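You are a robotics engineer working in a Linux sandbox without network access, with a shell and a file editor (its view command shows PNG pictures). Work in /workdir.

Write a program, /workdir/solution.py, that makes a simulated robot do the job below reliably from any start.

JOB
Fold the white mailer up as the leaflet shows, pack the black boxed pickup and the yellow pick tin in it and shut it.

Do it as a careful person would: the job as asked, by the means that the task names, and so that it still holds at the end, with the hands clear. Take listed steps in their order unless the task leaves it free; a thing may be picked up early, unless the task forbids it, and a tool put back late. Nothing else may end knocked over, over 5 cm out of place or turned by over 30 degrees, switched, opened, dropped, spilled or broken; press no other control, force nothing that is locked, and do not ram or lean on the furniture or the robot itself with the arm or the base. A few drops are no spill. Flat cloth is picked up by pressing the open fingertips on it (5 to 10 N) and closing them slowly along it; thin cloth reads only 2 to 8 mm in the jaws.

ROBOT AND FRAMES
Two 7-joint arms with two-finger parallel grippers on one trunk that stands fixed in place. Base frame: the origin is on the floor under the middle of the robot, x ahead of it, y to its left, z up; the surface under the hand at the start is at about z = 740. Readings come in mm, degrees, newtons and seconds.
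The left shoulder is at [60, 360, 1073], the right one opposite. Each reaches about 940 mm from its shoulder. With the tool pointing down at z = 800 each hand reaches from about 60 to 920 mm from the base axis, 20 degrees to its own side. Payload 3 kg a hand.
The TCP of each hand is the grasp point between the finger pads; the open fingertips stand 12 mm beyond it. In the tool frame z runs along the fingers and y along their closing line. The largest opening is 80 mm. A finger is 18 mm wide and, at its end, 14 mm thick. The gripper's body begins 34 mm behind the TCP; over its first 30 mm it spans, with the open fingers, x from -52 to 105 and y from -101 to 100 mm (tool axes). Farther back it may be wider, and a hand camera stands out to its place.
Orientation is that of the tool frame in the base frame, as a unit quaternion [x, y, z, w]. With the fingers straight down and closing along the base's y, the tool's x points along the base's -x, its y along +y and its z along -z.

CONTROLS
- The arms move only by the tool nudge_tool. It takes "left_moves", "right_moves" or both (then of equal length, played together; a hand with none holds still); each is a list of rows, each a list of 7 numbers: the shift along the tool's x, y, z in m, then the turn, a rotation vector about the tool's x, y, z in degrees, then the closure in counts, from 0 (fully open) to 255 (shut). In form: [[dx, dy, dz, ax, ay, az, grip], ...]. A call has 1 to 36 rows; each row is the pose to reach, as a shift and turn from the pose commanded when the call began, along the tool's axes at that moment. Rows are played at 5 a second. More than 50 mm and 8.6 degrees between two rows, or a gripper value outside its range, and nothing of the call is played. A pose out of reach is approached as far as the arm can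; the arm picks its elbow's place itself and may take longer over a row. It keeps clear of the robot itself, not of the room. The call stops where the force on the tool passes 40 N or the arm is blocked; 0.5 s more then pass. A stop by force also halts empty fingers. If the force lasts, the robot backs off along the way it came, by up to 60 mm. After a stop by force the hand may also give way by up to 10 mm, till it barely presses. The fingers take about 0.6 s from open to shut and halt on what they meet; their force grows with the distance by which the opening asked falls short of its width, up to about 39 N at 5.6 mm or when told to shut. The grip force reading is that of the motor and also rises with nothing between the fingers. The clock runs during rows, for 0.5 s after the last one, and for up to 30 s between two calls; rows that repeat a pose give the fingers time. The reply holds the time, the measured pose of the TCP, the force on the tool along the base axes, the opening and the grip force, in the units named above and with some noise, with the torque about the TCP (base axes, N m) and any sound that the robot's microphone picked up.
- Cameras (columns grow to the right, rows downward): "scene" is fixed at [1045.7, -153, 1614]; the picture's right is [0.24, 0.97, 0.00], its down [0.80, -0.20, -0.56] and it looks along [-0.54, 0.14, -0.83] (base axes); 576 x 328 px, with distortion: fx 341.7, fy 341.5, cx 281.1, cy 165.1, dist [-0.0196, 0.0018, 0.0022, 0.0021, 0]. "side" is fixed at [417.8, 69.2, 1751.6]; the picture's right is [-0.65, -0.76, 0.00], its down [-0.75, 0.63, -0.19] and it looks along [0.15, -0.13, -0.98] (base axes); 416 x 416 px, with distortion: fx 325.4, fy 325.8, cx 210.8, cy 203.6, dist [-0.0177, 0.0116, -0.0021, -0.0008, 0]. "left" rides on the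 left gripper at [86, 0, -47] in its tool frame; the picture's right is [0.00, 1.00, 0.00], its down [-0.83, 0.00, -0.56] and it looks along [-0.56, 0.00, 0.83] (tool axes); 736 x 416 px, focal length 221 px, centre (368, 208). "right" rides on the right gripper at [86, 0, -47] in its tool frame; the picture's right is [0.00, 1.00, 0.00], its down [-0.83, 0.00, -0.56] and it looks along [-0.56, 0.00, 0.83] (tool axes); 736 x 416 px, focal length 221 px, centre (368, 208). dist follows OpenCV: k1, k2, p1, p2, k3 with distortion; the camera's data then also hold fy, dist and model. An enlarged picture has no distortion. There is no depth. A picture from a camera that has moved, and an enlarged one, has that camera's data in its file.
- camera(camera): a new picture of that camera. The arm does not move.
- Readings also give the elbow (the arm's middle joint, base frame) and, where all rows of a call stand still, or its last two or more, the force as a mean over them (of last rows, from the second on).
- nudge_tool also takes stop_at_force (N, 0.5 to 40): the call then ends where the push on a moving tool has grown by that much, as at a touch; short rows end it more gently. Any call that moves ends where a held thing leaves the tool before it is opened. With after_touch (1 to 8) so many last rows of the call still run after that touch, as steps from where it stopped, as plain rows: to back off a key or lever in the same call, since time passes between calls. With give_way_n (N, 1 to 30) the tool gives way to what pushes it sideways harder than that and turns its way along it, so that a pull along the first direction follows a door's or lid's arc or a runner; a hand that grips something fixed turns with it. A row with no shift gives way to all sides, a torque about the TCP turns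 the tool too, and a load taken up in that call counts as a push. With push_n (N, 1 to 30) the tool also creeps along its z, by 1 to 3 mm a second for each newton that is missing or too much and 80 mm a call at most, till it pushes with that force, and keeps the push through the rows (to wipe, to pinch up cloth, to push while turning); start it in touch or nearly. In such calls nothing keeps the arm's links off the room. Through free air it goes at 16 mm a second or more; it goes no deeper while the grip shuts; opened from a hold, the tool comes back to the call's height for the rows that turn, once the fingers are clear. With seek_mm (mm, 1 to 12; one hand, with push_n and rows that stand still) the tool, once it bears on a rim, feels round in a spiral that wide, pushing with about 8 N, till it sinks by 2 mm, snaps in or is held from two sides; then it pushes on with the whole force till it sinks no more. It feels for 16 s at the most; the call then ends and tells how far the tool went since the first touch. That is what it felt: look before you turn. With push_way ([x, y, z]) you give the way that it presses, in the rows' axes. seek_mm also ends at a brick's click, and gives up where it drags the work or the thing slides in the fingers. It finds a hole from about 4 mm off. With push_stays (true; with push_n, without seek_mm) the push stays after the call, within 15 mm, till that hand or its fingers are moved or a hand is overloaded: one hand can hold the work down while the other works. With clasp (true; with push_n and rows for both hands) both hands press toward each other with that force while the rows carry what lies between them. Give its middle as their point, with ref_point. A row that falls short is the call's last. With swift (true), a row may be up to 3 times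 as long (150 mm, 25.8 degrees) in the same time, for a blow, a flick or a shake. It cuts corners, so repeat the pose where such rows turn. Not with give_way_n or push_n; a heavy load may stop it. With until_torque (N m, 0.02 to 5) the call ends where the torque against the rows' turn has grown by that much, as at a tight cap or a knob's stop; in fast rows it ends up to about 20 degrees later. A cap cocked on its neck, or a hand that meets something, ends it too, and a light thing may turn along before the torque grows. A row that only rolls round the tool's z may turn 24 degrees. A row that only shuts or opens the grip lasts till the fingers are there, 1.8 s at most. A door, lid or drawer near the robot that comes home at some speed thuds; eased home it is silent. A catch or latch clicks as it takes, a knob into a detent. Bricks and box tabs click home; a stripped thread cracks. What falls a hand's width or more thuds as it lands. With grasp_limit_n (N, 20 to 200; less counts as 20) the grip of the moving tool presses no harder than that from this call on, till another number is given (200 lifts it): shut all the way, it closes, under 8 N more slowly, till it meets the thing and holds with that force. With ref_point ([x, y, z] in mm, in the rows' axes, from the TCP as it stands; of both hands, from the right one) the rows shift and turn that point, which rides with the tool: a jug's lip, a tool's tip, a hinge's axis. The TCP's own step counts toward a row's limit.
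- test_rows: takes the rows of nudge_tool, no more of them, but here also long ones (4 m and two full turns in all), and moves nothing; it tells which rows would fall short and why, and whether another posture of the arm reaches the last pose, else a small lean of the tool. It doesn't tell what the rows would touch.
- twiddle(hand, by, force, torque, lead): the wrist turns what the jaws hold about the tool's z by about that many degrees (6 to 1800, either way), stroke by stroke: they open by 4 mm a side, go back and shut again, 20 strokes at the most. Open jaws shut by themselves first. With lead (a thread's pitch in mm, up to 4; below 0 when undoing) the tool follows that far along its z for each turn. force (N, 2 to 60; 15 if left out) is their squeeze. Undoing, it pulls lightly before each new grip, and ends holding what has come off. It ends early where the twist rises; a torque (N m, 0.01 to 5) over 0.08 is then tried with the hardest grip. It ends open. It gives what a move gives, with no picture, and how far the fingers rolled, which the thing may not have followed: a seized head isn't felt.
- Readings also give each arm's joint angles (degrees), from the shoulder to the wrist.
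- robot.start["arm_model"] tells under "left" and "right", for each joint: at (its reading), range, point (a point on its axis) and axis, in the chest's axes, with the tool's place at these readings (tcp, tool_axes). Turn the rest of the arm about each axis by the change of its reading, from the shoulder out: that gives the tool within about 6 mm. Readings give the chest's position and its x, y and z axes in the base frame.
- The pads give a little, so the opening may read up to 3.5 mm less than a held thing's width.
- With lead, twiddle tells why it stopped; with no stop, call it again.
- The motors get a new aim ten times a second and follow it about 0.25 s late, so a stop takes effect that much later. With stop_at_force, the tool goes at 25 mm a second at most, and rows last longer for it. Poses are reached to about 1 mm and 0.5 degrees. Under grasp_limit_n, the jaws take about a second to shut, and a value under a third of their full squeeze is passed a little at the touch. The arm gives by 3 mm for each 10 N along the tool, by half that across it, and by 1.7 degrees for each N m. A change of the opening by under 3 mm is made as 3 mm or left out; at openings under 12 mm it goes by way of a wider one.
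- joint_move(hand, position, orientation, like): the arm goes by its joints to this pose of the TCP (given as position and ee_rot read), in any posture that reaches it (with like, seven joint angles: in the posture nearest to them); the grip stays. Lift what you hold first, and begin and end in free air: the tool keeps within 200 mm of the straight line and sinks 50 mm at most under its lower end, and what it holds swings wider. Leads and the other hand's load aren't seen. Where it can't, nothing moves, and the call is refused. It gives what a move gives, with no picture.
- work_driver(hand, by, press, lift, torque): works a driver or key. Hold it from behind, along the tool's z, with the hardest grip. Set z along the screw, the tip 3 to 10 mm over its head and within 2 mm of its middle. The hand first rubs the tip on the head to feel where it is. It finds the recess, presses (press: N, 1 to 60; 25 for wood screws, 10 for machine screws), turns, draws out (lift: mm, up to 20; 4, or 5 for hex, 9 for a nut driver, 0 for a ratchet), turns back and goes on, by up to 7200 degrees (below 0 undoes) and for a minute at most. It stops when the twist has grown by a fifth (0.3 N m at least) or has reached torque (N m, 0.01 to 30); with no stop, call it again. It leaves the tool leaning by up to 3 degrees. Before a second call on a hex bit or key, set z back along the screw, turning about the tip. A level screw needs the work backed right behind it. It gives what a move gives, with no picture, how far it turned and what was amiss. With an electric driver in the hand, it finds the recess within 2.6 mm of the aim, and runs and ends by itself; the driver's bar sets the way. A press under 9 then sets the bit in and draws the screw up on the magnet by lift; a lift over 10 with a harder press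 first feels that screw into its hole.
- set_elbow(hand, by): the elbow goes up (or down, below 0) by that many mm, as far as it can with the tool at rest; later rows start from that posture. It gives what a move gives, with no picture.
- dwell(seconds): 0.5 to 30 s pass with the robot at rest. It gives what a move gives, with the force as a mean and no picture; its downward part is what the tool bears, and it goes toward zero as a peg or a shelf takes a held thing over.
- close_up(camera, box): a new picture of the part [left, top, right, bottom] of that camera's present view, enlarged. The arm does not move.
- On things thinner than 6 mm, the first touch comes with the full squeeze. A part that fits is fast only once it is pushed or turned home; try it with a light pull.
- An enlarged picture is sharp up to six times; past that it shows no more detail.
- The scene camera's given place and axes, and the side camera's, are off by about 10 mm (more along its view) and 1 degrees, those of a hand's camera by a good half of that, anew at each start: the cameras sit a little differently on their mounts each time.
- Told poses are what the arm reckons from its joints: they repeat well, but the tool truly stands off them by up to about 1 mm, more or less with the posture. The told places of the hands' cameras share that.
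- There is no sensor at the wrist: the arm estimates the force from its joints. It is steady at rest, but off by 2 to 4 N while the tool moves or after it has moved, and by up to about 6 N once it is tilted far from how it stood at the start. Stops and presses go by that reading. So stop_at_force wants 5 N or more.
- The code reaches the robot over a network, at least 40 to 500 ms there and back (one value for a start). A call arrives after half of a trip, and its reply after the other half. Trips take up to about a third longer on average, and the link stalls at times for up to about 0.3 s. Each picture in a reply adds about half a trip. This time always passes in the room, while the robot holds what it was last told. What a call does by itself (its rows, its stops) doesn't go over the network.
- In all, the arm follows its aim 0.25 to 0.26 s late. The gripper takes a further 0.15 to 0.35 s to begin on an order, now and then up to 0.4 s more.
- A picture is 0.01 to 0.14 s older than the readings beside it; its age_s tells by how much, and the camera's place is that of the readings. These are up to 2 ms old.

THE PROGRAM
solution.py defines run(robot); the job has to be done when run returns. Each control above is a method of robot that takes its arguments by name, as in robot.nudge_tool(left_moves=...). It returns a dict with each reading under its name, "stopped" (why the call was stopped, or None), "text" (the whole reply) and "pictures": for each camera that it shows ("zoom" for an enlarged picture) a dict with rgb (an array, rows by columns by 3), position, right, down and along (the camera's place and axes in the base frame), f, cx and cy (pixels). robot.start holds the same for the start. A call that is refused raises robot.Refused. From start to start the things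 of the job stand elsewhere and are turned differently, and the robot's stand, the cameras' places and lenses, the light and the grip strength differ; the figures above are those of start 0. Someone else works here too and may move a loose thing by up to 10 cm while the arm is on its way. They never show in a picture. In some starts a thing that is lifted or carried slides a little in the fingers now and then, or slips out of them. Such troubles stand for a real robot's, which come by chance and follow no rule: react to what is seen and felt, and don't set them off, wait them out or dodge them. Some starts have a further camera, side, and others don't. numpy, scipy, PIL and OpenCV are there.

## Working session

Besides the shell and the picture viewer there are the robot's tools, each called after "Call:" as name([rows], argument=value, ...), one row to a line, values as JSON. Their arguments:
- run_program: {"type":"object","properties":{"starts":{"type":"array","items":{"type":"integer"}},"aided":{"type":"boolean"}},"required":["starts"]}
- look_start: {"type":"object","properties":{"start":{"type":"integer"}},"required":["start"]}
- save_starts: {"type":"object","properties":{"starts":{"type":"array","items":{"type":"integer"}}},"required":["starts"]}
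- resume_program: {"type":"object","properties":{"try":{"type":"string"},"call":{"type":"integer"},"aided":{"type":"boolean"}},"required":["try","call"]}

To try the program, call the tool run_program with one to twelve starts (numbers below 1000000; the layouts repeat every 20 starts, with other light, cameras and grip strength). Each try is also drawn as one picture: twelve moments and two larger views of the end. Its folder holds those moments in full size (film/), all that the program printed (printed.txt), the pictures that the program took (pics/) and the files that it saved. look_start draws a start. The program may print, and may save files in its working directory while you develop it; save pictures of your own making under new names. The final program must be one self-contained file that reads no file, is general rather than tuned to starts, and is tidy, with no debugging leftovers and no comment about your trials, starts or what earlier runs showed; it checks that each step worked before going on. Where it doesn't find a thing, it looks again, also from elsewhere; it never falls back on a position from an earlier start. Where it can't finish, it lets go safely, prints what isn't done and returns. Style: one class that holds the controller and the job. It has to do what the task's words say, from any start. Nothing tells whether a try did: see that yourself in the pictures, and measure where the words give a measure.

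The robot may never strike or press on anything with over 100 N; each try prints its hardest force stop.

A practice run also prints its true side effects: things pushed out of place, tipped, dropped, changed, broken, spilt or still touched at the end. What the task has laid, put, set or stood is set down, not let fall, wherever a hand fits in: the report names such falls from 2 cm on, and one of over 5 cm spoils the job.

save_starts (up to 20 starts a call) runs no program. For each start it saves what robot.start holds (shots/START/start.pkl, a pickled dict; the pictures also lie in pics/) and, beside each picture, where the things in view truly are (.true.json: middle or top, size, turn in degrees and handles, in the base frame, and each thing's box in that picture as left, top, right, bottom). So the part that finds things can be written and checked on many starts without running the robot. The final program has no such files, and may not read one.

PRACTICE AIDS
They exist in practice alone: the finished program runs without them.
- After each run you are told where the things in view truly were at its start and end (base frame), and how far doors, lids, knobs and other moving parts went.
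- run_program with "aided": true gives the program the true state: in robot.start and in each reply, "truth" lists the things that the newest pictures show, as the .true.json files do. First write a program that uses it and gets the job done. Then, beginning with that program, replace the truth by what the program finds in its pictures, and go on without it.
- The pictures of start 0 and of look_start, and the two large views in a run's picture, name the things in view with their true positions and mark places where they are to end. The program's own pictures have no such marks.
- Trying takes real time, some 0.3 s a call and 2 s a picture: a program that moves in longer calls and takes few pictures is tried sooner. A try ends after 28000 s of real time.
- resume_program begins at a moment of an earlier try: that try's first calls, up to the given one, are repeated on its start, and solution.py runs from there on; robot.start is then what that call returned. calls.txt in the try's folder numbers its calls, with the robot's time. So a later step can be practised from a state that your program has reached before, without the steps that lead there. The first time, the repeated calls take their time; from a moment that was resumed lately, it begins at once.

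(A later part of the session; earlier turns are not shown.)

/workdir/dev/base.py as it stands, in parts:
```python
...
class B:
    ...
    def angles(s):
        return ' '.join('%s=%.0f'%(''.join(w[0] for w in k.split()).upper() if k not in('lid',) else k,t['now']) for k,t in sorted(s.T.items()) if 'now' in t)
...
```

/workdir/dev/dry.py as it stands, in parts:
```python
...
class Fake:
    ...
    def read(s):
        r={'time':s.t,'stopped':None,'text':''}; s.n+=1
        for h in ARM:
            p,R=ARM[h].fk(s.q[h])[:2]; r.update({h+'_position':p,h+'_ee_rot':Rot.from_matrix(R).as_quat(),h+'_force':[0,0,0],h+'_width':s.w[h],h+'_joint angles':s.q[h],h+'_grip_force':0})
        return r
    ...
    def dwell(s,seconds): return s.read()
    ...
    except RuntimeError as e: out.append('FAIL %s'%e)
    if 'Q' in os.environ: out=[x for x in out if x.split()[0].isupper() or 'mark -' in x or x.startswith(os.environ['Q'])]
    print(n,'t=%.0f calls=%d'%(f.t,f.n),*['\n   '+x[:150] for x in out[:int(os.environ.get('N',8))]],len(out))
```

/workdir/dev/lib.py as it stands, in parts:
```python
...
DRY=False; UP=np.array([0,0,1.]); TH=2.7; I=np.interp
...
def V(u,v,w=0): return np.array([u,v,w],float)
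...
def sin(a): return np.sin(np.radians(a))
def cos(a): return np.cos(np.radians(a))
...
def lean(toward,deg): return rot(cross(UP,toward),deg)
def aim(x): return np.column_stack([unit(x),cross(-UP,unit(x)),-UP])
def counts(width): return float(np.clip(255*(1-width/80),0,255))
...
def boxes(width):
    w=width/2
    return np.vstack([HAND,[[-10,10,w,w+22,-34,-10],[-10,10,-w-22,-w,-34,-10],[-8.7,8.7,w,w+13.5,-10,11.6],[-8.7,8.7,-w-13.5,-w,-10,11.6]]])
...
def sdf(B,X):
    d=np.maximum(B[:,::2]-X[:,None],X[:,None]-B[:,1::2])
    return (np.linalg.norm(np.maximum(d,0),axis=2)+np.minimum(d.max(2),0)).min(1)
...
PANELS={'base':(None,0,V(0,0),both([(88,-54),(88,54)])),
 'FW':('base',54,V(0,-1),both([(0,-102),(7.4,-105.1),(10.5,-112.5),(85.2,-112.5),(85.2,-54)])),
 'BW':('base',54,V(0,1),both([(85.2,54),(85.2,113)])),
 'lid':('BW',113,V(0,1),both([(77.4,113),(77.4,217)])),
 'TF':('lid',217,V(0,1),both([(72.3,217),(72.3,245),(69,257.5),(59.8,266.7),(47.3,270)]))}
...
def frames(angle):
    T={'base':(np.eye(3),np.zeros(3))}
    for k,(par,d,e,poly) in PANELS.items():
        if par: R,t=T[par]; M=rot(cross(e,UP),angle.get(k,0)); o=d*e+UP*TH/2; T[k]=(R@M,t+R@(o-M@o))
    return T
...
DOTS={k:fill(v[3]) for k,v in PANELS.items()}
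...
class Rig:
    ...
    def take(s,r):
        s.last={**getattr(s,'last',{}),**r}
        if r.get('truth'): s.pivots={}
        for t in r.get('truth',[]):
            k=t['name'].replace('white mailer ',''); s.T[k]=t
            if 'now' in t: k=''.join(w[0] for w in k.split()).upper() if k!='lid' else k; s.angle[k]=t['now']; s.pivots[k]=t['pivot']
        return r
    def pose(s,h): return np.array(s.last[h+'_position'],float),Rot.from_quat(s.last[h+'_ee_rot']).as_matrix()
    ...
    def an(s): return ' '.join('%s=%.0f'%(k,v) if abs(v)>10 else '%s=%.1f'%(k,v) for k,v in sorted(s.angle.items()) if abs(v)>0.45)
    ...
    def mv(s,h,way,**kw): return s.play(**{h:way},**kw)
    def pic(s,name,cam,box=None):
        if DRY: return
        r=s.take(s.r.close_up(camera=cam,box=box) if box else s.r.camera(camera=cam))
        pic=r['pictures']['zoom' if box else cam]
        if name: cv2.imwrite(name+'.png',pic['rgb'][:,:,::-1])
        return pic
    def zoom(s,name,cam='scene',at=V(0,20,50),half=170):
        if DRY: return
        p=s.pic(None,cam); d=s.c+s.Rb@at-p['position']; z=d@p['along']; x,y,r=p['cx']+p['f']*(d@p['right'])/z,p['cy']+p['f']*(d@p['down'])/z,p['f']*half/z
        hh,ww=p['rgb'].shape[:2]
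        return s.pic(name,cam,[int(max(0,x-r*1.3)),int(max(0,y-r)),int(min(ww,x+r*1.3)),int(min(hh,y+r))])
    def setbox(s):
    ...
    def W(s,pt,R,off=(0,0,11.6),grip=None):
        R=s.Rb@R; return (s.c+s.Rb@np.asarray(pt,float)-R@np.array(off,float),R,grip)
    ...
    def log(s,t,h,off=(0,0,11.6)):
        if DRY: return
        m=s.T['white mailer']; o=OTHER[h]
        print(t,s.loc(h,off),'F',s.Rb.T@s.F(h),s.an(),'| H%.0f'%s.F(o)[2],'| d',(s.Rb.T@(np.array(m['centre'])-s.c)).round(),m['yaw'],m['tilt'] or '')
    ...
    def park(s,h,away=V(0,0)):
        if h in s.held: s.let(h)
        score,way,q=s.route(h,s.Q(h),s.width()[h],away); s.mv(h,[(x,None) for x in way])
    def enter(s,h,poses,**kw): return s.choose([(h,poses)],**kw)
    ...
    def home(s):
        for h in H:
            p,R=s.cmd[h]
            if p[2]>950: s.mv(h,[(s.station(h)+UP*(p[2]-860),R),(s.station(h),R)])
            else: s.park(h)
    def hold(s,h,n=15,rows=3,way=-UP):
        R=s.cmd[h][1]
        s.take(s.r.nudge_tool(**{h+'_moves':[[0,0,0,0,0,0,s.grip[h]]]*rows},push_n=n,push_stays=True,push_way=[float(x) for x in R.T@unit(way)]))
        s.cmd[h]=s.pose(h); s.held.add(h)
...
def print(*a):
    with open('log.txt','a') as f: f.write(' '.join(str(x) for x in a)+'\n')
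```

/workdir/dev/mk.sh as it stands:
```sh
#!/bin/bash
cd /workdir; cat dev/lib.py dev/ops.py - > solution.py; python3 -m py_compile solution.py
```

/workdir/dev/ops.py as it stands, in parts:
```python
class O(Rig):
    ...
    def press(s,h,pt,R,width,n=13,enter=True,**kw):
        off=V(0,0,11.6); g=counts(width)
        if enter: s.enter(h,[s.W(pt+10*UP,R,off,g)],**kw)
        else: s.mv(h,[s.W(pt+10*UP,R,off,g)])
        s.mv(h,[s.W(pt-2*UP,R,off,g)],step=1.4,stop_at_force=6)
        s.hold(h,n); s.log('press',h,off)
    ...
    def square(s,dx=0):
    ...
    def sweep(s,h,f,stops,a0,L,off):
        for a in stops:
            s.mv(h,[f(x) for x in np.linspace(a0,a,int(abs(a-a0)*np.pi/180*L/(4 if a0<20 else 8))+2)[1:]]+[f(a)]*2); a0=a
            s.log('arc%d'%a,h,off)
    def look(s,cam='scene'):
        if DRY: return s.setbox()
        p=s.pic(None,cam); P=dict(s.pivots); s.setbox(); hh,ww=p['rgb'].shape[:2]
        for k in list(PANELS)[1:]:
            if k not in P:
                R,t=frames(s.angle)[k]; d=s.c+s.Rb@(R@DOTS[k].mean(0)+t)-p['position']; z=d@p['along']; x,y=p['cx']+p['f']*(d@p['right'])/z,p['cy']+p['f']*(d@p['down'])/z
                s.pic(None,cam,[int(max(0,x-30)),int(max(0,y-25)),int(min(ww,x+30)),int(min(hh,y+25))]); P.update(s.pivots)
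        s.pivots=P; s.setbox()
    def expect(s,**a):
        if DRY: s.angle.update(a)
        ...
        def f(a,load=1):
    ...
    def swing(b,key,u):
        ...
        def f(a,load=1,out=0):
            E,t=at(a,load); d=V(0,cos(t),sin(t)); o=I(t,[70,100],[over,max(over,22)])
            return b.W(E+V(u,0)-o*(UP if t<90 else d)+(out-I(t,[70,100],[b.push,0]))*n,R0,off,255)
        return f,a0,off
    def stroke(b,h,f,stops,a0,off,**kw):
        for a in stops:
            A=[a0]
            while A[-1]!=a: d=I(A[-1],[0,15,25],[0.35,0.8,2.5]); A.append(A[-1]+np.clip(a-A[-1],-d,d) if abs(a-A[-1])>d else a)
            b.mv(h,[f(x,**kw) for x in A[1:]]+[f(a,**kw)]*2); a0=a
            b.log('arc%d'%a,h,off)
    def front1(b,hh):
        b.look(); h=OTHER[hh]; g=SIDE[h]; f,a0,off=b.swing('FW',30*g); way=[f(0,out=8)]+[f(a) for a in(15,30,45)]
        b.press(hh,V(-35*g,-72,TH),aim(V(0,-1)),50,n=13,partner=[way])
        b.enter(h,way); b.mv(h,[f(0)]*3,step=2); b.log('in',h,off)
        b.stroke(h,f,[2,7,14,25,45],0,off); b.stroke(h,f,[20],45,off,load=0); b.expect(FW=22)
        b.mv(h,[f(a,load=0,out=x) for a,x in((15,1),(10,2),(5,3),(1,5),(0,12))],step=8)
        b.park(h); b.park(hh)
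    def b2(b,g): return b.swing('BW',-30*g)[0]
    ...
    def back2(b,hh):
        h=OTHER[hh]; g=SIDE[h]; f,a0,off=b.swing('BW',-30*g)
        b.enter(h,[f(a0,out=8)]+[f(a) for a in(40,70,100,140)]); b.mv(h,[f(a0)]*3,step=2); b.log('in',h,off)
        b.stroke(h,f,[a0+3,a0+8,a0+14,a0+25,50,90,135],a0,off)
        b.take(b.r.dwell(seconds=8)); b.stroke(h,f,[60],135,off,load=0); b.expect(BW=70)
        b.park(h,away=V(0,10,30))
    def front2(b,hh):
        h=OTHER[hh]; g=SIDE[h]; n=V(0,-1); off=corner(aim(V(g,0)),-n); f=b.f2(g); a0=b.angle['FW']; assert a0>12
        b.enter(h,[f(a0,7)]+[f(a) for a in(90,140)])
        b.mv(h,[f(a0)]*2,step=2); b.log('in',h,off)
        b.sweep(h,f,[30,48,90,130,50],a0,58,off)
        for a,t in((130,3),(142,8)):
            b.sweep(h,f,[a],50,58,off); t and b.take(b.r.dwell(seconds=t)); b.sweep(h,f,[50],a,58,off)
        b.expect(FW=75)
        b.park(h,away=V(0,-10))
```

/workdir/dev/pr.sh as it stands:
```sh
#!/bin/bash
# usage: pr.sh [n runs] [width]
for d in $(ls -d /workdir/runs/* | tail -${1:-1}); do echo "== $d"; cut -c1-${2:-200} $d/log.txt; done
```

Call:
resume_program(try="060_start6", call=119, aided=true)

```text
start 6: the program crashed; ended at 363 s after 49 calls; force stops 0; side effects: mailer left inner is still touched; picture: runs/066_start6/film.png
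truly, at the start (base frame, mm): white mailer middle [446.0, -60.0, 741.0], turned -70.0 degrees; black boxed pickup middle [505.0, 352.0, 749.0], turned -18.0 degrees; white mailer inside top [450.0, -59.0, 743.0], turned -70.0 degrees; yellow pick tin middle [467.0, -352.0, 748.0], turned -100.0 degrees; white mailer right inner wall middle [510.0, -232.0, 741.0], turned to 0.0 degrees (shut 90.0, open 0.0); white mailer right wall top middle [498.0, -202.0, 741.0], turned to 0.0 degrees (shut 90.0, open 0.0); white mailer left lid wing middle [568.0, 89.0, 741.0], turned to 0.0 degrees (shut 90.0, open 0.0); white mailer right outer wall middle [487.0, -171.0, 741.0], turned to -0.0 degrees (shut 90.0, open 0.0); white mailer right back ear middle [561.0, -134.0, 741.0], turned to 0.0 degrees (shut 90.0, open 0.0); white mailer left back ear middle [486.0, 70.0, 741.0], turned to 0.0 degrees (shut 90.0, open 0.0); white mailer right front ear middle [407.0, -191.0, 741.0], turned to -0.0 degrees (shut 90.0, open 0.0); white mailer lid middle [602.0, -3.0, 741.0], turned to -0.0 degrees (shut 90.0, open 0.0); white mailer tuck flap middle [675.0, 24.0, 741.0], turned to -0.0 degrees (shut 90.0, open 0.0); white mailer right lid wing middle [636.0, -96.0, 741.0], turned to 0.0 degrees (shut 90.0, open 0.0); white mailer back wall middle [525.0, -31.0, 741.0], turned to -0.0 degrees (shut 90.0, open 0.0); white mailer left outer wall middle [406.0, 50.0, 741.0], turned to -0.0 degrees (shut 90.0, open 0.0)
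truly, at the end (base frame, mm): white mailer middle [441.0, -20.0, 742.0], turned -90.0 degrees; black boxed pickup middle [505.0, 352.0, 749.0], turned -18.0 degrees; white mailer inside top [445.0, -20.0, 743.0], turned -90.0 degrees; yellow pick tin middle [467.0, -352.0, 748.0], turned -100.0 degrees; white mailer left inner wall middle [442.0, 163.0, 741.0], turned to 3.5 degrees (shut 90.0, open 0.0); white mailer left wall top middle [442.0, 130.0, 742.0], turned to -3.7 degrees (shut 90.0, open 0.0); white mailer left outer wall middle [442.0, 98.0, 742.0], turned to 0.2 degrees (shut 90.0, open 0.0); white mailer left back ear middle [502.0, 88.0, 769.0], turned to -0.3 degrees (shut 90.0, open 0.0); white mailer left front ear middle [359.0, 89.0, 742.0], turned to 0.0 degrees (shut 90.0, open 0.0); white mailer left lid wing middle [515.0, 77.0, 852.0], turned to 0.0 degrees (shut 90.0, open 0.0); white mailer back wall middle [502.0, -21.0, 770.0], turned to 76.1 degrees (shut 90.0, open 0.0); white mailer front wall middle [358.0, -20.0, 742.0], turned to 0.1 degrees (shut 90.0, open 0.0); white mailer right lid wing middle [513.0, -120.0, 851.0], turned to 0.1 degrees (shut 90.0, open 0.0); white mailer right inner wall middle [439.0, -203.0, 747.0], turned to 10.5 degrees (shut 90.0, open 0.0); white mailer lid middle [514.0, -21.0, 851.0], turned to 8.3 degrees (shut 90.0, open 0.0); white mailer right back ear middle [501.0, -130.0, 769.0], turned to 0.0 degrees (shut 90.0, open 0.0)
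truly, parts that move: white mailer right inner wall turns from 90 (shut) to 0 (open) degrees: 0 at the start, 0 to 10.5 on the way, 10.5 at the end; white mailer right wall top turns from 90 (shut) to 0 (open) degrees: 0 at the start, -0.2 to 0 on the way, -0.2 at the end; white mailer left lid wing turns from 90 (shut) to 0 (open) degrees: 0 at the start, 0 to 0 on the way, 0 at the end; white mailer right outer wall turns from 90 (shut) to 0 (open) degrees: -0 at the start, -0 to 0.1 on the way, 0.1 at the end; white mailer right back ear turns from 90 (shut) to 0 (open) degrees: 0 at the start, 0 to 0.1 on the way, 0 at the end; white mailer left back ear turns from 90 (shut) to 0 (open) degrees: 0 at the start, -0.3 to 0 on the way, -0.3 at the end; white mailer right front ear turns from 90 (shut) to 0 (open) degrees: -0 at the start, -0 to 0.4 on the way, 0.4 at the end; white mailer lid turns from 90 (shut) to 0 (open) degrees: -0 at the start, -0 to 19.9 on the way, 8.3 at the end
Traceback (most recent call last):
  File "solution.py", line 449, in run
    for f in(b.front1,b.side_hold,b.back2,b.front2): print('#',f.__name__); f(hh)
                                                                            ~^^^^
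  File "solution.py", line 438, in front2
    h=OTHER[hh]; g=SIDE[h]; n=V(0,-1); off=corner(aim(V(g,0)),-n); f=b.f2(g); a0=b.angle['FW']; assert a0>12
                                                                                                       ^^^^^
AssertionError
```

```bash
cd /workdir; sh dev/pr.sh 1 200 | sed 's/[LR][IO]W=[-0-9.]* //g;s/[LR]WT=[-0-9.]* //g'
```

```text
== /workdir/runs/066_start6
RIW=10
# front1
enter 0 left mark 56 slack 30 sw 23
press [-34.9 -72.2   3.6] F [-1.2 -4.  14. ] | H-1 | d [-0. -0.  2.] -90.0 
enter 0 right mark 43 slack 37 sw 21
in [ 30.5 268.9   2.7] F [-0.2  2.  -1.2] TF=9.9 | H12 | d [-0. -0.  2.] -90.0 
arc2 [ 30.  266.   33.5] F [ 0.   0.4 -1.4] BW=2.6 FW=1.3 TF=13 lid=3.1 | H15 | d [-0. -0.  3.] -90.0 1
arc7 [ 30.1 254.4  85.6] F [-1.1 -1.7 -1.1] TF=12 | H13 | d [-0. -0.  2.] -90.0 
arc14 [ 30.1 223.5 151.7] F [-0.1 -0.9 -1.3] TF=12 | H12 | d [-0. -0.  2.] -90.0 
arc25 [ 29.4 192.2 200.5] F [-1.4  0.1 -0.5] TF=12 | H12 | d [-0. -0.  2.] -90.0 
arc45 [ 30.2 115.4 270.7] F [-0.4  0.3 -1.1] TF=12 | H12 | d [ 1. -0.  2.] -90.0 
arc20 [ 29.8 244.2 121.2] F [-0.6 -1.3 -0.5] TF=12 | H12 | d [ 1. -0.  2.] -90.0 
# side_hold
enter 0 left mark 58 slack 31 sw 24
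press [-188.3   -0.     3.4] F [-1.5 -4.  14. ] TF=12 | H-2 | d [ 1. -0.  2.] -90.0 
# back2
enter 0 right mark 43 slack 30 sw 23
in [-29.3 267.3   2.5] F [-0.7  1.9 -1.8] TF=12 | H14 | d [ 1. -1.  2.] -90.0 
arc2 [-30.2 264.   23.7] F [-0.5  2.4 -1.6] BW=2.8 TF=14 lid=3.5 | H14 | d [ 1. -2.  2.] -91.0 
arc7 [-30.5 255.7  55.3] F [-0.6  2.  -1.5] BW=7.4 TF=16 lid=8.3 | H14 | d [ 1. -2.  2.] -91.0 
arc13 [-29.8 239.7  90. ] F [ 1.   1.5 -1.2] BW=13 TF=19 lid=14 | H14 | d [ 1. -2.  2.] -91.0 
arc24 [-29.6 217.6 122.8] F [-0.4  0.9 -1.4] BW=22 TF=20 lid=16 | H14 | d [ 1. -3.  2.] -91.0 
arc50 [-30.2 150.  178. ] F [0.3 1.  0.5] BW=43 TF=20 lid=20 | H14 | d [ 1. -3.  2.] -91.0 
arc90 [-29.6  18.9 190.2] F [-0.6  0.9  1.2] BW=84 TF=15 lid=19 | H14 | d [ 1. -3.  2.] -91.0 
arc135 [ -30.1 -104.1  110.8] F [-1.3  0.3  0.3] BW=132 TF=14 lid=16 | H14 | d [ 1. -2.  2.] -91.0 
arc60 [-29.7 148.8 182.4] F [ 0.4 -1.2 -1. ] BW=76 TF=12 lid=8.3 | H14 | d [ 1. -2.  2.] -90.0 
# front2
```

```bash
cd /workdir; python3 - <<'EOF'
s=open('/workdir/dev/ops.py').read()
i=s.index("        p=s.pic(None,cam); P=dict(s.pivots)"); j=s.index("    def expect(s,**a):")
s=s[:i]+"""        P={}
        for cam in('scene','left','right'): s.pic(None,cam); P.update(s.pivots)
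        s.pivots=P; s.setbox()
"""+s[j:]
open('/workdir/dev/ops.py','w').write(s)
s=open('/workdir/dev/dry.py').read()
s=s.replace("if x.split()[0].isupper()","if (x+' x').split()[0].isupper()")
open('/workdir/dev/dry.py','w').write(s)
EOF
sh dev/mk.sh <<'EOF'
def run(robot):
    b=O(robot); b.angle['TF']=9.5; b.look(); hh='left'; print(b.an())
    if DRY: b.home(); b.square(10); b.expect(TF=9.5)
    for f in(b.front1,b.side_hold,b.back2,b.front2): print('#',f.__name__); f(hh)
    b.park(hh); b.look(); print(b.an()); b.zoom('end')
EOF
Q=xx N=999 python3 dev/dry.py 6
```

```text
6 t=186 calls=64 
   TF=9.5 
   BW=70 FW=75 TF=9.5 2
```

Call:
resume_program(try="060_start6", call=119, aided=true)

```text
start 6: the program crashed; ended at 360 s after 43 calls; force stops 0; side effects: mailer left inner is still touched; picture: runs/067_start6/film.png
truly, at the start (base frame, mm): white mailer middle [446.0, -60.0, 741.0], turned -70.0 degrees; black boxed pickup middle [505.0, 352.0, 749.0], turned -18.0 degrees; white mailer inside top [450.0, -59.0, 743.0], turned -70.0 degrees; yellow pick tin middle [467.0, -352.0, 748.0], turned -100.0 degrees; white mailer right inner wall middle [510.0, -232.0, 741.0], turned to 0.0 degrees (shut 90.0, open 0.0); white mailer right wall top middle [498.0, -202.0, 741.0], turned to 0.0 degrees (shut 90.0, open 0.0); white mailer left lid wing middle [568.0, 89.0, 741.0], turned to 0.0 degrees (shut 90.0, open 0.0); white mailer right outer wall middle [487.0, -171.0, 741.0], turned to -0.0 degrees (shut 90.0, open 0.0); white mailer right back ear middle [561.0, -134.0, 741.0], turned to 0.0 degrees (shut 90.0, open 0.0); white mailer left back ear middle [486.0, 70.0, 741.0], turned to 0.0 degrees (shut 90.0, open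 0.0); white mailer right front ear middle [407.0, -191.0, 741.0], turned to -0.0 degrees (shut 90.0, open 0.0); white mailer lid middle [602.0, -3.0, 741.0], turned to -0.0 degrees (shut 90.0, open 0.0); white mailer tuck flap middle [675.0, 24.0, 741.0], turned to -0.0 degrees (shut 90.0, open 0.0); white mailer right lid wing middle [636.0, -96.0, 741.0], turned to 0.0 degrees (shut 90.0, open 0.0); white mailer back wall middle [525.0, -31.0, 741.0], turned to -0.0 degrees (shut 90.0, open 0.0); white mailer left outer wall middle [406.0, 50.0, 741.0], turned to -0.0 degrees (shut 90.0, open 0.0)
truly, at the end (base frame, mm): white mailer middle [440.0, -20.0, 742.0], turned -90.0 degrees; black boxed pickup middle [505.0, 352.0, 749.0], turned -18.0 degrees; white mailer inside top [444.0, -20.0, 743.0], turned -90.0 degrees; yellow pick tin middle [467.0, -352.0, 748.0], turned -100.0 degrees; white mailer left inner wall middle [441.0, 163.0, 741.0], turned to 3.5 degrees (shut 90.0, open 0.0); white mailer left wall top middle [441.0, 131.0, 742.0], turned to -3.7 degrees (shut 90.0, open 0.0); white mailer left outer wall middle [441.0, 98.0, 742.0], turned to 0.2 degrees (shut 90.0, open 0.0); white mailer left back ear middle [503.0, 88.0, 769.0], turned to 0.0 degrees (shut 90.0, open 0.0); white mailer left front ear middle [359.0, 89.0, 747.0], turned to 0.0 degrees (shut 90.0, open 0.0); white mailer left lid wing middle [515.0, 78.0, 851.0], turned to 0.0 degrees (shut 90.0, open 0.0); white mailer back wall middle [502.0, -21.0, 770.0], turned to 74.1 degrees (shut 90.0, open 0.0); white mailer front wall middle [357.0, -20.0, 747.0], turned to 10.4 degrees (shut 90.0, open 0.0); white mailer right lid wing middle [513.0, -119.0, 851.0], turned to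 0.0 degrees (shut 90.0, open 0.0); white mailer right inner wall middle [439.0, -203.0, 747.0], turned to 10.5 degrees (shut 90.0, open 0.0); white mailer lid middle [514.0, -21.0, 851.0], turned to 12.1 degrees (shut 90.0, open 0.0); white mailer right back ear middle [501.0, -129.0, 769.0], turned to 0.0 degrees (shut 90.0, open 0.0)
truly, parts that move: white mailer right inner wall turns from 90 (shut) to 0 (open) degrees: 0 at the start, 0 to 10.5 on the way, 10.5 at the end; white mailer right wall top turns from 90 (shut) to 0 (open) degrees: 0 at the start, -0.2 to 0 on the way, -0.2 at the end; white mailer left lid wing turns from 90 (shut) to 0 (open) degrees: 0 at the start, 0 to 0 on the way, 0 at the end; white mailer right outer wall turns from 90 (shut) to 0 (open) degrees: -0 at the start, -0 to 1.4 on the way, 0.8 at the end; white mailer right back ear turns from 90 (shut) to 0 (open) degrees: 0 at the start, 0 to 0 on the way, 0 at the end; white mailer left back ear turns from 90 (shut) to 0 (open) degrees: 0 at the start, 0 to 0 on the way, 0 at the end; white mailer right front ear turns from 90 (shut) to 0 (open) degrees: -0 at the start, -0 to -0 on the way, 0 at the end; white mailer lid turns from 90 (shut) to 0 (open) degrees: -0 at the start, -0 to 26 on the way, 12.1 at the end
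Traceback (most recent call last):
  File "solution.py", line 446, in run
    for f in(b.front1,b.side_hold,b.back2,b.front2): print('#',f.__name__); f(hh)
                                                                            ~^^^^
  File "solution.py", line 435, in front2
    h=OTHER[hh]; g=SIDE[h]; n=V(0,-1); off=corner(aim(V(g,0)),-n); f=b.f2(g); a0=b.angle['FW']; assert a0>12
                                                                                                       ^^^^^
AssertionError
```

```bash
cd /workdir; sh dev/pr.sh 1 200 | sed 's/[LR][IO]W=[-0-9.]* //g;s/[LR]WT=[-0-9.]* //g'
```

```text
== /workdir/runs/067_start6
TF=9.5
# front1
enter 0 left mark 56 slack 30 sw 23
press [-35.  -71.7   3.4] F [-0.9 -3.8 11.8] TF=9.5 | H-1 | d [-0. -0.  2.] -90.0 
enter 0 right mark 43 slack 37 sw 21
in [ 30.6 268.6   3.2] F [-0.4  5.2 -0.2] TF=10 | H12 | d [-0. -0.  2.] -90.0 
arc2 [ 30.7 263.9  35. ] F [ 0.1  1.3 -1.2] BW=3.6 TF=16 lid=4.9 | H12 | d [-0. -0.  2.] -90.0 
arc7 [ 30.3 250.   86.2] F [ 0.5  2.7 -0.7] BW=8.2 FW=4.2 TF=17 lid=9.2 | H12 | d [-0. -0.  5.] -90.0 4
arc14 [ 30.6 216.8 149.6] F [ 0.8  0.5 -0.9] BW=14 FW=11 TF=19 lid=14 | H14 | d [-0. -1. 12.] -90.0 11
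arc25 [ 29.9 184.2 197.1] F [-1.2  0.3 -1.9] BW=15 FW=20 TF=18 lid=14 | H14 | d [ 1. -4. 21.] -90.0 20
arc45 [ 30.1 107.7 260.9] F [-0.3 -0.3 -0.9] BW=19 FW=36 TF=18 lid=14 | H12 | d [  1. -11.  34.] -90.0 36
arc20 [ 30.3 240.5 120.8] F [-0.7 -0.3  0.2] BW=8.8 FW=13 TF=15 lid=4.3 | H13 | d [ 1. -1. 14.] -90.0 13
# side_hold
enter 0 left mark 58 slack 31 sw 24
press [-188.2    0.     3.7] F [-1.1 -3.7 14.2] BW=3.9 FW=10 TF=12 lid=0.7 | H-0 | d [ 1. -0.  2.] -90.0 
# back2
enter 0 right mark 43 slack 31 sw 23
in [-28.9 266.2   3.1] F [ 1.2  2.6 -0.9] BW=3.9 FW=10 TF=13 | H14 | d [ 1. -1.  2.] -90.0 
arc6 [-29.2 261.7  23.5] F [ 0.1  3.8 -0.8] BW=6.6 FW=10 TF=14 lid=3.2 | H14 | d [ 1. -2.  2.] -90.0 
arc11 [-29.4 251.6  53.8] F [ 0.6  3.6 -0.6] BW=11 FW=10 TF=19 lid=7.8 | H14 | d [ 1. -2.  2.] -90.0 
arc17 [-29.7 232.9  87.8] F [0.8 3.3 0. ] BW=16 FW=10 TF=22 lid=14 | H14 | d [ 1. -2.  2.] -91.0 
arc28 [-30.1 207.4 119. ] F [-0.1  1.7 -0.7] BW=22 FW=10 TF=21 lid=22 | H14 | d [ 1. -2.  2.] -91.0 
arc50 [-30.4 148.  164.6] F [-0.3  1.  -0.7] BW=39 FW=10 TF=20 lid=26 | H14 | d [ 1. -2.  2.] -91.0 
arc90 [-29.8  20.3 185.6] F [-2.   0.4 -0.4] BW=80 FW=10 TF=15 lid=25 | H14 | d [ 1. -2.  2.] -91.0 
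arc135 [-30.4 -99.3 108.5] F [-0.9 -0.2  0.7] BW=128 FW=10 TF=14 lid=22 | H15 | d [ 1. -2.  2.] -90.0 
arc60 [-29.9 147.1 167.1] F [-0.1 -0.9  1. ] BW=74 FW=10 TF=12 lid=12 | H14 | d [ 1. -2.  2.] -90.0 
# front2
```

```bash
cd /workdir
python3 - <<'EOF'
s=open('/workdir/dev/ops.py').read()
s=s.replace("(out-I(t,[70,100],[b.push,0]))*n","(out-I(E[2],[25,80,130],[b.push,0.5,-0.5]))*n")
s=s.replace("""b.stroke(h,f,[2,7,14,25,45],0,off); b.stroke(h,f,[20],45,off,load=0); b.expect(FW=22)
        b.mv(h,[f(a,load=0,out=x) for a,x in((15,1),(10,2),(5,3),(1,5),(0,12))],step=8)
""","""b.stroke(h,f,[7,25,48],0,off); b.wait(6); b.stroke(h,f,[16],48,off,load=0,out=4); b.expect(FW=22)
        b.mv(h,[f(14,load=0,out=20)],step=8)
""")
s=s.replace("[a0+3,a0+8,a0+14,a0+25,50,90,135]","[a0+8,a0+25,90,138]").replace("b.take(b.r.dwell(seconds=8)); b.stroke(h,f,[60],135,off,load=0)","b.wait(12); b.stroke(h,f,[62],138,off,load=0,out=3)").replace("b.expect(BW=70)","b.expect(BW=77,lid=6)")
i=s.index("        b.sweep(h,f,[30,48,90,130,50]"); j=s.index("        b.park(h,away=V(0,-10))")
s=s[:i]+"        b.sweep(h,f,[48,90,142],a0,58,off); b.wait(12); b.sweep(h,f,[65],142,58,off); b.expect(FW=80)\n"+s[j:]
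s=s.replace("    def expect(s,**a):","""    def wait(s,t): s.take(s.r.dwell(seconds=t))
    def clear(s,name,f,A,angles,skip):
        if not DRY: return
        out=[]
        for a in A:
            p,R,g=f(a); best=(99,''); T=frames({**s.angle,**angles(a)})
            for k in PANELS:
                X=((DOTS[k]@T[k][0].T+T[k][1])@s.Rb.T+s.c-p)@R; B=boxes(80*(1-g/255))
                best=min(best,(sdf(B[:-4] if k in skip else B,X).min()-TH/2,k))
            out.append('%d:%.0f%s'%(a,*best))
        print('clear',name,*out)
    def expect(s,**a):""")
s+='''    def earpose(b,key):
        g=1 if key[0]=='R' else -1; e=1 if key[1]=='B' else -1; wall=key[1]+'W'; a0=b.angle[wall]; width=46 if e>0 else 80
        def f(a,out=0):
            M,t=frames({wall:a0+4*cos(a),key:a})[key]; r=I(a,[0,40,100,145],[44,42,38,36]); C=M@V(g*(85+r),e*(54+28))+t; d=M[:,2]
            if e>0: yaw=I(a,[5,85],[0,90]); x=V(g*cos(yaw),-sin(yaw)); R=lean(x,I(a,[0,90,130],[17,15,20]))@aim(x); sg=np.sign(R[:,1]@V(g,1))
            else: R=aim(V(0,-1)); sg=-g*np.sign(R[0,1])
            k=R.T@d; half=8.7*abs(k[0])+6.75*abs(k[1])
            return b.W(C-d*(half+out),R,V(0,sg*(width/2+6.75),11.6),counts(width))
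        return f
    def ear(b,key,top=145):
        h=HANDOF[1 if key[0]=='R' else -1]; f=b.earpose(key); wall=key[1]+'W'; a0=b.angle[wall]; off=V(0,0,11.6)
        b.clear(key,f,[0,20,45,70,90,120,top],lambda a:{key:a,wall:a0+4*cos(a)},[key])
        b.enter(h,[f(0,5)]+[f(a) for a in(45,90,top)],away=V(25*SIDE[h],0)); a0=0
        for a in(20,50,90,top): b.mv(h,[f(x) for x in np.linspace(a0,a,(a-a0)//5+1)[1:]]+[f(a)]); a0=a; b.log('ear%d'%a,h)
        b.wait(8); b.mv(h,[f(x,2) for x in np.linspace(top,75,8)]); b.expect(**{key:86}); b.log('back',h)
        b.park(h,away=V(12*SIDE[h],-25*(key[1]=='B')))
    def ears(b,hh):
        c='R' if hh=='left' else 'L'; b.look(); b.ear(c+'BE'); b.look(); b.ear(c+'FE')
    def hold2(b,hh):
        b.look(); g=SIDE[hh]; c='R' if hh=='left' else 'L'
        b.press(hh,V(188*g,0,TH),aim(V(g,0)),68,n=18,partner=[[b.earpose(c+k)(a) for a in(0,45,90,145)] for k in('BE','FE')])
    def rollpose(b,g):
        c='R' if g>0 else 'L'; rest=np.array([b.angle.get(c+k,0) for k in('OW','WT','IW')]); R=aim(V(0,-1)); sg=-g*np.sign(R[0,1]); L=np.array([59.3,7,56.4])
        def bends(a): return np.array([min(a,90),0,0])+np.r_[0,rest[1:]+np.array([8,7])*min(a/14,1)]*(1-max(a-90,0)/165)+np.array([0,90,90])*max(a-90,0)/165
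        def at(a):
            t=np.cumsum(bends(a)); z=88+1.35j+(L*np.exp(1j*np.radians(t))).sum(); return V(g*z.real,-4,z.imag),t[-1]
        over=at(0)[0][2]-1.8
        def f(a,out=0):
            E,t=at(a); d=V(g*cos(t),0,sin(t)); n=V(-g*sin(t),0,cos(t)); o=I(t,[60,100,180,250],[over,20,24,14])
            pt=E-o*(UP if t<90 else d)-n*I(t,[60,90],[0,1.35])+V(g,0)*(out-I(E[2],[25,70],[2,0])*(t<90))
            return b.W(pt+V(g,0)*6.75*I(t,[170,190],[1,-1]),R,V(0,sg*46.75,11.6),0)
        return f,lambda a:dict(zip((c+'OW',c+'WT',c+'IW'),bends(a))),V(0,sg*46.75,11.6)
    def roll(b,hh):
        h=OTHER[hh]; g=SIDE[h]; b.look(); f,angles,off=b.rollpose(g); way=[f(0,8)]+[f(a) for a in(45,90,170,255)]
        R=aim(V(-g,0)); v=-54-40*cos(b.angle['FW']); T=lambda v,w,width:b.W(V(-40*g,v,w),R,grip=counts(width))
        b.enter(hh,[T(v,75,36),T(v,36,36)],partner=[way]); b.mv(hh,[T(v,36,36),T(-54,36,36),T(-54,36,36)],step=10)
        b.mv(hh,[T(-54,36,0)]*6); b.hold(hh,8); b.log('pinch %.1f'%b.last[hh+'_width'],hh); b.expect(FW=90)
        b.clear('roll',f,[0,45,90,130,170,210,255],angles,angles(0))
        b.enter(h,way); b.mv(h,[f(0)]*3,step=2); b.log('in',h,off); a0=0
        for a in(14,45,90,130,170,210,235,250):
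            b.mv(h,[f(x) for x in np.linspace(a0,a,(a-a0)//(1 if a<20 else 3)+1)[1:]]+[f(a)]); a0=a; b.log('roll%d'%a,h,off)
            if a in(90,170,235): b.zoom('roll%d_%d'%(g,a),half=110)
        p,R,_=f(250); T=lambda width:b.W(V(g*(76.5+width/2) if width>16 else g*84.5,-4,18),b.Rb.T@R,grip=counts(width))
        b.mv(h,[T(x) for x in(80,70,60,50,40,30,22,16)]+[T(16)]*2); b.log('near %.1f g%.0f'%(b.last[h+'_width'],b.last[h+'_grip_force']),h)
        b.mv(h,[T(0)]*6); b.log('click %.1f %s'%(b.last[h+'_width'],[l for l in b.last['text'].split('\\n') if 'lick' in l or 'ound' in l]),h)
        b.mv(h,[(*T(0)[:2],counts(40))]*5); b.expect(**angles(255)); b.log('open',h); b.park(h)
        b.mv(hh,[(*b.pose(hh),counts(30))]*5); b.park(hh)
'''
open('/workdir/dev/ops.py','w').write(s)
EOF
sh dev/mk.sh <<'EOF'
def run(robot):
    b=O(robot); b.angle['TF']=9.5; b.look(); hh='left'; print(b.an())
    if DRY: b.home(); b.square(10); b.expect(TF=9.5,LIW=10,RIW=10)
    for f,hh in((b.front1,'left'),(b.side_hold,'left'),(b.back2,'left'),(b.front2,'left'),(b.ears,'left'),(b.park,'left'),(b.hold2,'right'),(b.ears,'right'),(b.park,'right'),(b.roll,'left'),(b.roll,'right')): print('#',f.__name__); f(hh)
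    b.look(); print(b.an()); b.zoom('end')
EOF
N=999 python3 dev/dry.py 6 | grep -v '^ *#'
```

```text
6 t=387 calls=142 
   TF=9.5 
   square [428.8 -20.  740. ] [54. 57. 63. 72. 81. 88. 95.] near 306 far 718 
   enter 1 left mark 44 slack 29 sw 18 
   enter 1 right mark 45 slack 28 sw 23 
   enter 0 left mark 56 slack 29 sw 22 
   enter 0 right mark 43 slack 40 sw 20 
   enter 0 left mark 58 slack 28 sw 18 
   enter 0 right mark 43 slack 29 sw 22 
   enter 0 right mark 42 slack 38 sw 22 
   clear RBE 0:0RLW 20:2RLW 45:11FW 70:12RLW 90:11RLW 120:8FW 145:2FW 
   enter 0 right mark 44 slack 21 sw 20 
   clear RFE 0:13FW 20:14FW 45:17FW 70:19RFE 90:20RFE 120:21RFE 145:21FW 
   enter 0 right mark 39 slack 17 sw 32 
   enter 0 right mark 58 slack 26 sw 16 
   clear LBE 0:0LLW 20:2LLW 45:11FW 70:12LLW 90:11LLW 120:8FW 145:2FW 
   enter 0 left mark 44 slack 24 sw 21 
   clear LFE 0:13FW 20:14FW 45:17FW 70:19LFE 90:20LFE 120:21LFE 145:21FW 
   enter 0 left mark 44 slack 20 sw 28 
   enter 0 left mark 55 slack 31 sw 15 
   clear roll 0:35RIW 45:32RIW 90:26RIW 130:26RLW 170:24lid 210:16RIW 255:2RIW 
   enter 0 right mark 43 slack 20 sw 28 
   POSTURE [-46.  31.  42. 150. -75.  21.  65.] [-54.  36.  49. 149. -80.  27.  67.] 
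   TIGHT hands -11 forearm 99 joints 27 ('right', array([89.3, -4. , 72.3])) 
   TIGHT hands -11 forearm 99 joints 30 ('right', array([94.1, -4. , 46.8])) 
   TIGHT hands -5 forearm 109 joints 31 ('right', array([106.2,  -4. ,  33.8])) 
   TIGHT hands -0 forearm 124 joints 31 ('right', array([116.2,  -4. ,  30.4])) 
   TIGHT hands -7 forearm 104 joints 31 ('right', array([84.5, -4. , 29.6])) 
   TIGHT hands -7 forearm 104 joints 34 ('right', array([84.5, -4. , 29.6])) 
   TIGHT hands -7 forearm 104 joints 34 ('right', array([84.5, -4. , 29.6])) 
   ROUTE right 4 [84.5 -4.  29.6] 
   TIGHT hands -7 forearm 104 joints 19 ('right', array([300., 150., 120.])) 
   enter 0 right mark 57 slack 27 sw 17 
   clear roll 0:35LIW 45:32LIW 90:26LIW 130:26LLW 170:24lid 210:16LIW 255:2LIW 
   enter 0 left mark 44 slack 20 sw 18 
   TIGHT hands -11 forearm 97 joints 30 ('left', array([-89.3,  -4. ,  72.3])) 
   TIGHT hands -11 forearm 97 joints 34 ('left', array([-94.1,  -4. ,  46.8])) 
   TIGHT hands -5 forearm 106 joints 34 ('left', array([-106.2,   -4. ,   33.8])) 
   TIGHT hands -0 forearm 120 joints 33 ('left', array([-116.2,   -4. ,   30.4])) 
   TIGHT hands -8 forearm 101 joints 33 ('left', array([-84.5,  -4. ,  29.6])) 
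   TIGHT hands -8 forearm 101 joints 37 ('left', array([-84.5,  -4. ,  29.6])) 
   TIGHT hands -8 forearm 101 joints 37 ('left', array([-84.5,  -4. ,  29.6])) 
   ROUTE left 4 [-84.5  -4.   29.6] 
   TIGHT hands -8 forearm 101 joints 20 ('left', array([-300.,  150.,  120.])) 
   BW=77 FW=90 LBE=86 LFE=86 LIW=90 LOW=90 LWT=90 RBE=86 RFE=86 RIW=90 ROW=90 RWT=90 TF=9.5 lid=6.0 55
```

```bash
cd /workdir; python3 - <<'EOF'
s=open('/workdir/dev/ops.py').read()
s=s.replace("I(a,[0,90,130],[17,15,20])","I(a,[0,25,70,130],[25,24,15,19])").replace("e*(54+28))","e*(54+I(a,[90,140],[27,32])))").replace("V(-40*g,v,w)","V(-56*g,v,w)").replace("b.hold(hh,8)","b.hold(hh,10)")
open('/workdir/dev/ops.py','w').write(s)
EOF
sh dev/mk.sh <<'EOF'
def run(robot):
    b=O(robot); b.angle['TF']=9.5; b.look(); hh='left'; print(b.an())
    if DRY: b.home(); b.square(10); b.expect(TF=9.5,LIW=10,RIW=10)
    for f,hh in((b.front1,'left'),(b.side_hold,'left'),(b.back2,'left'),(b.front2,'left'),(b.ears,'left'),(b.park,'left'),(b.hold2,'right'),(b.ears,'right'),(b.park,'right'),(b.roll,'left'),(b.roll,'right')): print('#',f.__name__); f(hh)
    b.look(); print(b.an()); b.zoom('end')
EOF
Q=clear N=999 python3 dev/dry.py 6 | grep -v '^ *#'
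```

```text
6 t=387 calls=142 
   TF=9.5 
   clear RBE 0:9RLW 20:14RFE 45:8FW 70:12lid 90:10FW 120:10FW 145:7FW 
   clear RFE 0:12FW 20:13FW 45:16FW 70:18RFE 90:19RFE 120:23RFE 145:22FW 
   clear LBE 0:9LLW 20:14LFE 45:8FW 70:12lid 90:10FW 120:10FW 145:7FW 
   clear LFE 0:12FW 20:13FW 45:16FW 70:18LFE 90:19LFE 120:23LFE 145:22FW 
   clear roll 0:35RIW 45:32RIW 90:26RIW 130:26RLW 170:24lid 210:16RIW 255:2RIW 
   POSTURE [-46.  31.  42. 150. -75.  21.  65.] [-54.  36.  49. 149. -80.  27.  67.] 
   TIGHT hands 2 forearm 115 joints 27 ('right', array([89.3, -4. , 72.3])) 
   TIGHT hands 2 forearm 115 joints 30 ('right', array([94.1, -4. , 46.8])) 
   TIGHT hands 0 forearm 125 joints 31 ('right', array([106.2,  -4. ,  33.8])) 
   TIGHT hands -0 forearm 120 joints 31 ('right', array([84.5, -4. , 29.6])) 
   TIGHT hands -0 forearm 120 joints 34 ('right', array([84.5, -4. , 29.6])) 
   TIGHT hands -0 forearm 120 joints 34 ('right', array([84.5, -4. , 29.6])) 
   ROUTE right 4 [84.5 -4.  29.6] 
   TIGHT hands -0 forearm 120 joints 19 ('right', array([300., 150., 120.])) 
   clear roll 0:35LIW 45:32LIW 90:26LIW 130:26LLW 170:24lid 210:16LIW 255:2LIW 
   TIGHT hands 2 forearm 112 joints 30 ('left', array([-89.3,  -4. ,  72.3])) 
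   TIGHT hands 2 forearm 112 joints 34 ('left', array([-94.1,  -4. ,  46.8])) 
   TIGHT hands 0 forearm 122 joints 34 ('left', array([-106.2,   -4. ,   33.8])) 
   TIGHT hands -0 forearm 116 joints 33 ('left', array([-84.5,  -4. ,  29.6])) 
   TIGHT hands -0 forearm 116 joints 37 ('left', array([-84.5,  -4. ,  29.6])) 
   TIGHT hands -0 forearm 116 joints 37 ('left', array([-84.5,  -4. ,  29.6])) 
   ROUTE left 4 [-84.5  -4.   29.6] 
   TIGHT hands -0 forearm 116 joints 20 ('left', array([-300.,  150.,  120.])) 
   BW=77 FW=90 LBE=86 LFE=86 LIW=90 LOW=90 LWT=90 RBE=86 RFE=86 RIW=90 ROW=90 RWT=90 TF=9.5 lid=6.0 25
```

```bash
cd /workdir; sed -i 's/V(g\*z.real,-4,z.imag)/V(g*z.real,3,z.imag)/; s/else g\*84.5,-4,18)/else g*84.5,3,18)/' dev/ops.py
sh dev/mk.sh <<'EOF'
def run(robot):
    b=O(robot); b.angle['TF']=9.5; b.look(); hh='left'; print(b.an())
    if DRY: b.home(); b.square(10); b.expect(TF=9.5,LIW=10,RIW=10)
    for f,hh in((b.front1,'left'),(b.side_hold,'left'),(b.back2,'left'),(b.front2,'left'),(b.ears,'left'),(b.park,'left'),(b.hold2,'right'),(b.ears,'right'),(b.park,'right'),(b.roll,'left'),(b.roll,'right')): print('#',f.__name__); f(hh)
    b.look(); print(b.an()); b.zoom('end')
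EOF
Q=xx N=999 python3 dev/dry.py 6 | grep -v '^ *#'
```

```text
6 t=387 calls=142 
   TF=9.5 
   TIGHT hands 2 forearm 114 joints 29 ('right', array([89.3,  3. , 72.3])) 
   TIGHT hands 2 forearm 114 joints 32 ('right', array([94.1,  3. , 46.8])) 
   ROUTE right 4 [84.5  3.  29.6] 
   TIGHT hands 2 forearm 110 joints 32 ('left', array([-89.3,   3. ,  72.3])) 
   TIGHT hands 2 forearm 110 joints 35 ('left', array([-94.1,   3. ,  46.8])) 
   ROUTE left 4 [-84.5   3.   29.6] 
   BW=77 FW=90 LBE=86 LFE=86 LIW=90 LOW=90 LWT=90 RBE=86 RFE=86 RIW=90 ROW=90 RWT=90 TF=9.5 lid=6.0 8
```

Call:
resume_program(try="060_start6", call=119, aided=true)

```text
start 6: the program crashed; ended at 365 s after 39 calls; force stops 0; side effects: mailer left inner is still touched; picture: runs/068_start6/film.png
truly, at the start (base frame, mm): white mailer middle [446.0, -60.0, 741.0], turned -70.0 degrees; black boxed pickup middle [505.0, 352.0, 749.0], turned -18.0 degrees; white mailer inside top [450.0, -59.0, 743.0], turned -70.0 degrees; yellow pick tin middle [467.0, -352.0, 748.0], turned -100.0 degrees; white mailer right inner wall middle [510.0, -232.0, 741.0], turned to 0.0 degrees (shut 90.0, open 0.0); white mailer right wall top middle [498.0, -202.0, 741.0], turned to 0.0 degrees (shut 90.0, open 0.0); white mailer left lid wing middle [568.0, 89.0, 741.0], turned to 0.0 degrees (shut 90.0, open 0.0); white mailer right outer wall middle [487.0, -171.0, 741.0], turned to -0.0 degrees (shut 90.0, open 0.0); white mailer right back ear middle [561.0, -134.0, 741.0], turned to 0.0 degrees (shut 90.0, open 0.0); white mailer left back ear middle [486.0, 70.0, 741.0], turned to 0.0 degrees (shut 90.0, open 0.0); white mailer right front ear middle [407.0, -191.0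, 741.0], turned to -0.0 degrees (shut 90.0, open 0.0); white mailer lid middle [602.0, -3.0, 741.0], turned to -0.0 degrees (shut 90.0, open 0.0); white mailer tuck flap middle [675.0, 24.0, 741.0], turned to -0.0 degrees (shut 90.0, open 0.0); white mailer right lid wing middle [636.0, -96.0, 741.0], turned to 0.0 degrees (shut 90.0, open 0.0); white mailer back wall middle [525.0, -31.0, 741.0], turned to -0.0 degrees (shut 90.0, open 0.0); white mailer left outer wall middle [406.0, 50.0, 741.0], turned to -0.0 degrees (shut 90.0, open 0.0)
truly, at the end (base frame, mm): white mailer middle [441.0, -21.0, 742.0], turned -90.0 degrees; black boxed pickup middle [505.0, 352.0, 749.0], turned -18.0 degrees; white mailer inside top [445.0, -21.0, 743.0], turned -90.0 degrees; yellow pick tin middle [467.0, -352.0, 748.0], turned -100.0 degrees; white mailer left inner wall middle [442.0, 163.0, 741.0], turned to 3.5 degrees (shut 90.0, open 0.0); white mailer left wall top middle [442.0, 130.0, 742.0], turned to -3.7 degrees (shut 90.0, open 0.0); white mailer left outer wall middle [442.0, 97.0, 742.0], turned to 0.2 degrees (shut 90.0, open 0.0); white mailer left back ear middle [501.0, 88.0, 769.0], turned to -0.5 degrees (shut 90.0, open 0.0); white mailer left front ear middle [360.0, 88.0, 743.0], turned to 0.0 degrees (shut 90.0, open 0.0); white mailer left lid wing middle [511.0, 78.0, 852.0], turned to -0.0 degrees (shut 90.0, open 0.0); white mailer back wall middle [501.0, -21.0, 771.0], turned to 78.5 degrees (shut 90.0, open 0.0); white mailer front wall middle [358.0, -20.0, 743.0], turned to 2.6 degrees (shut 90.0, open 0.0); white mailer right lid wing middle [510.0, -120.0, 852.0], turned to 0.2 degrees (shut 90.0, open 0.0); white mailer right inner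 wall middle [440.0, -203.0, 747.0], turned to 10.5 degrees (shut 90.0, open 0.0); white mailer lid middle [510.0, -21.0, 852.0], turned to 7.6 degrees (shut 90.0, open 0.0); white mailer right back ear middle [500.0, -130.0, 769.0], turned to -0.4 degrees (shut 90.0, open 0.0)
truly, parts that move: white mailer right inner wall turns from 90 (shut) to 0 (open) degrees: 0 at the start, 0 to 10.5 on the way, 10.5 at the end; white mailer right wall top turns from 90 (shut) to 0 (open) degrees: 0 at the start, -0.2 to 0 on the way, -0.2 at the end; white mailer left lid wing turns from 90 (shut) to 0 (open) degrees: 0 at the start, 0 to 0 on the way, -0 at the end; white mailer right outer wall turns from 90 (shut) to 0 (open) degrees: -0 at the start, -0 to 0.9 on the way, 0.3 at the end; white mailer right back ear turns from 90 (shut) to 0 (open) degrees: 0 at the start, -0.4 to 0.3 on the way, -0.4 at the end; white mailer left back ear turns from 90 (shut) to 0 (open) degrees: 0 at the start, -0.5 to 0 on the way, -0.5 at the end; white mailer right front ear turns from 90 (shut) to 0 (open) degrees: -0 at the start, -0 to 0.1 on the way, 0.1 at the end; white mailer lid turns from 90 (shut) to 0 (open) degrees: -0 at the start, -1.5 to 18.1 on the way, 7.6 at the end
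Traceback (most recent call last):
  File "solution.py", line 501, in run
    for f,hh in((b.front1,'left'),(b.side_hold,'left'),(b.back2,'left'),(b.front2,'left'),(b.ears,'left'),(b.park,'left'),(b.hold2,'right'),(b.ears,'right'),(b.park,'right'),(b.roll,'left'),(b.roll,'right')): print('#',f.__name__); f(hh)
                                                                                                                                                                                                                                        ~^^^^
  File "solution.py", line 446, in front2
    h=OTHER[hh]; g=SIDE[h]; n=V(0,-1); off=corner(aim(V(g,0)),-n); f=b.f2(g); a0=b.angle['FW']; assert a0>12
                                                                                                       ^^^^^
AssertionError
```

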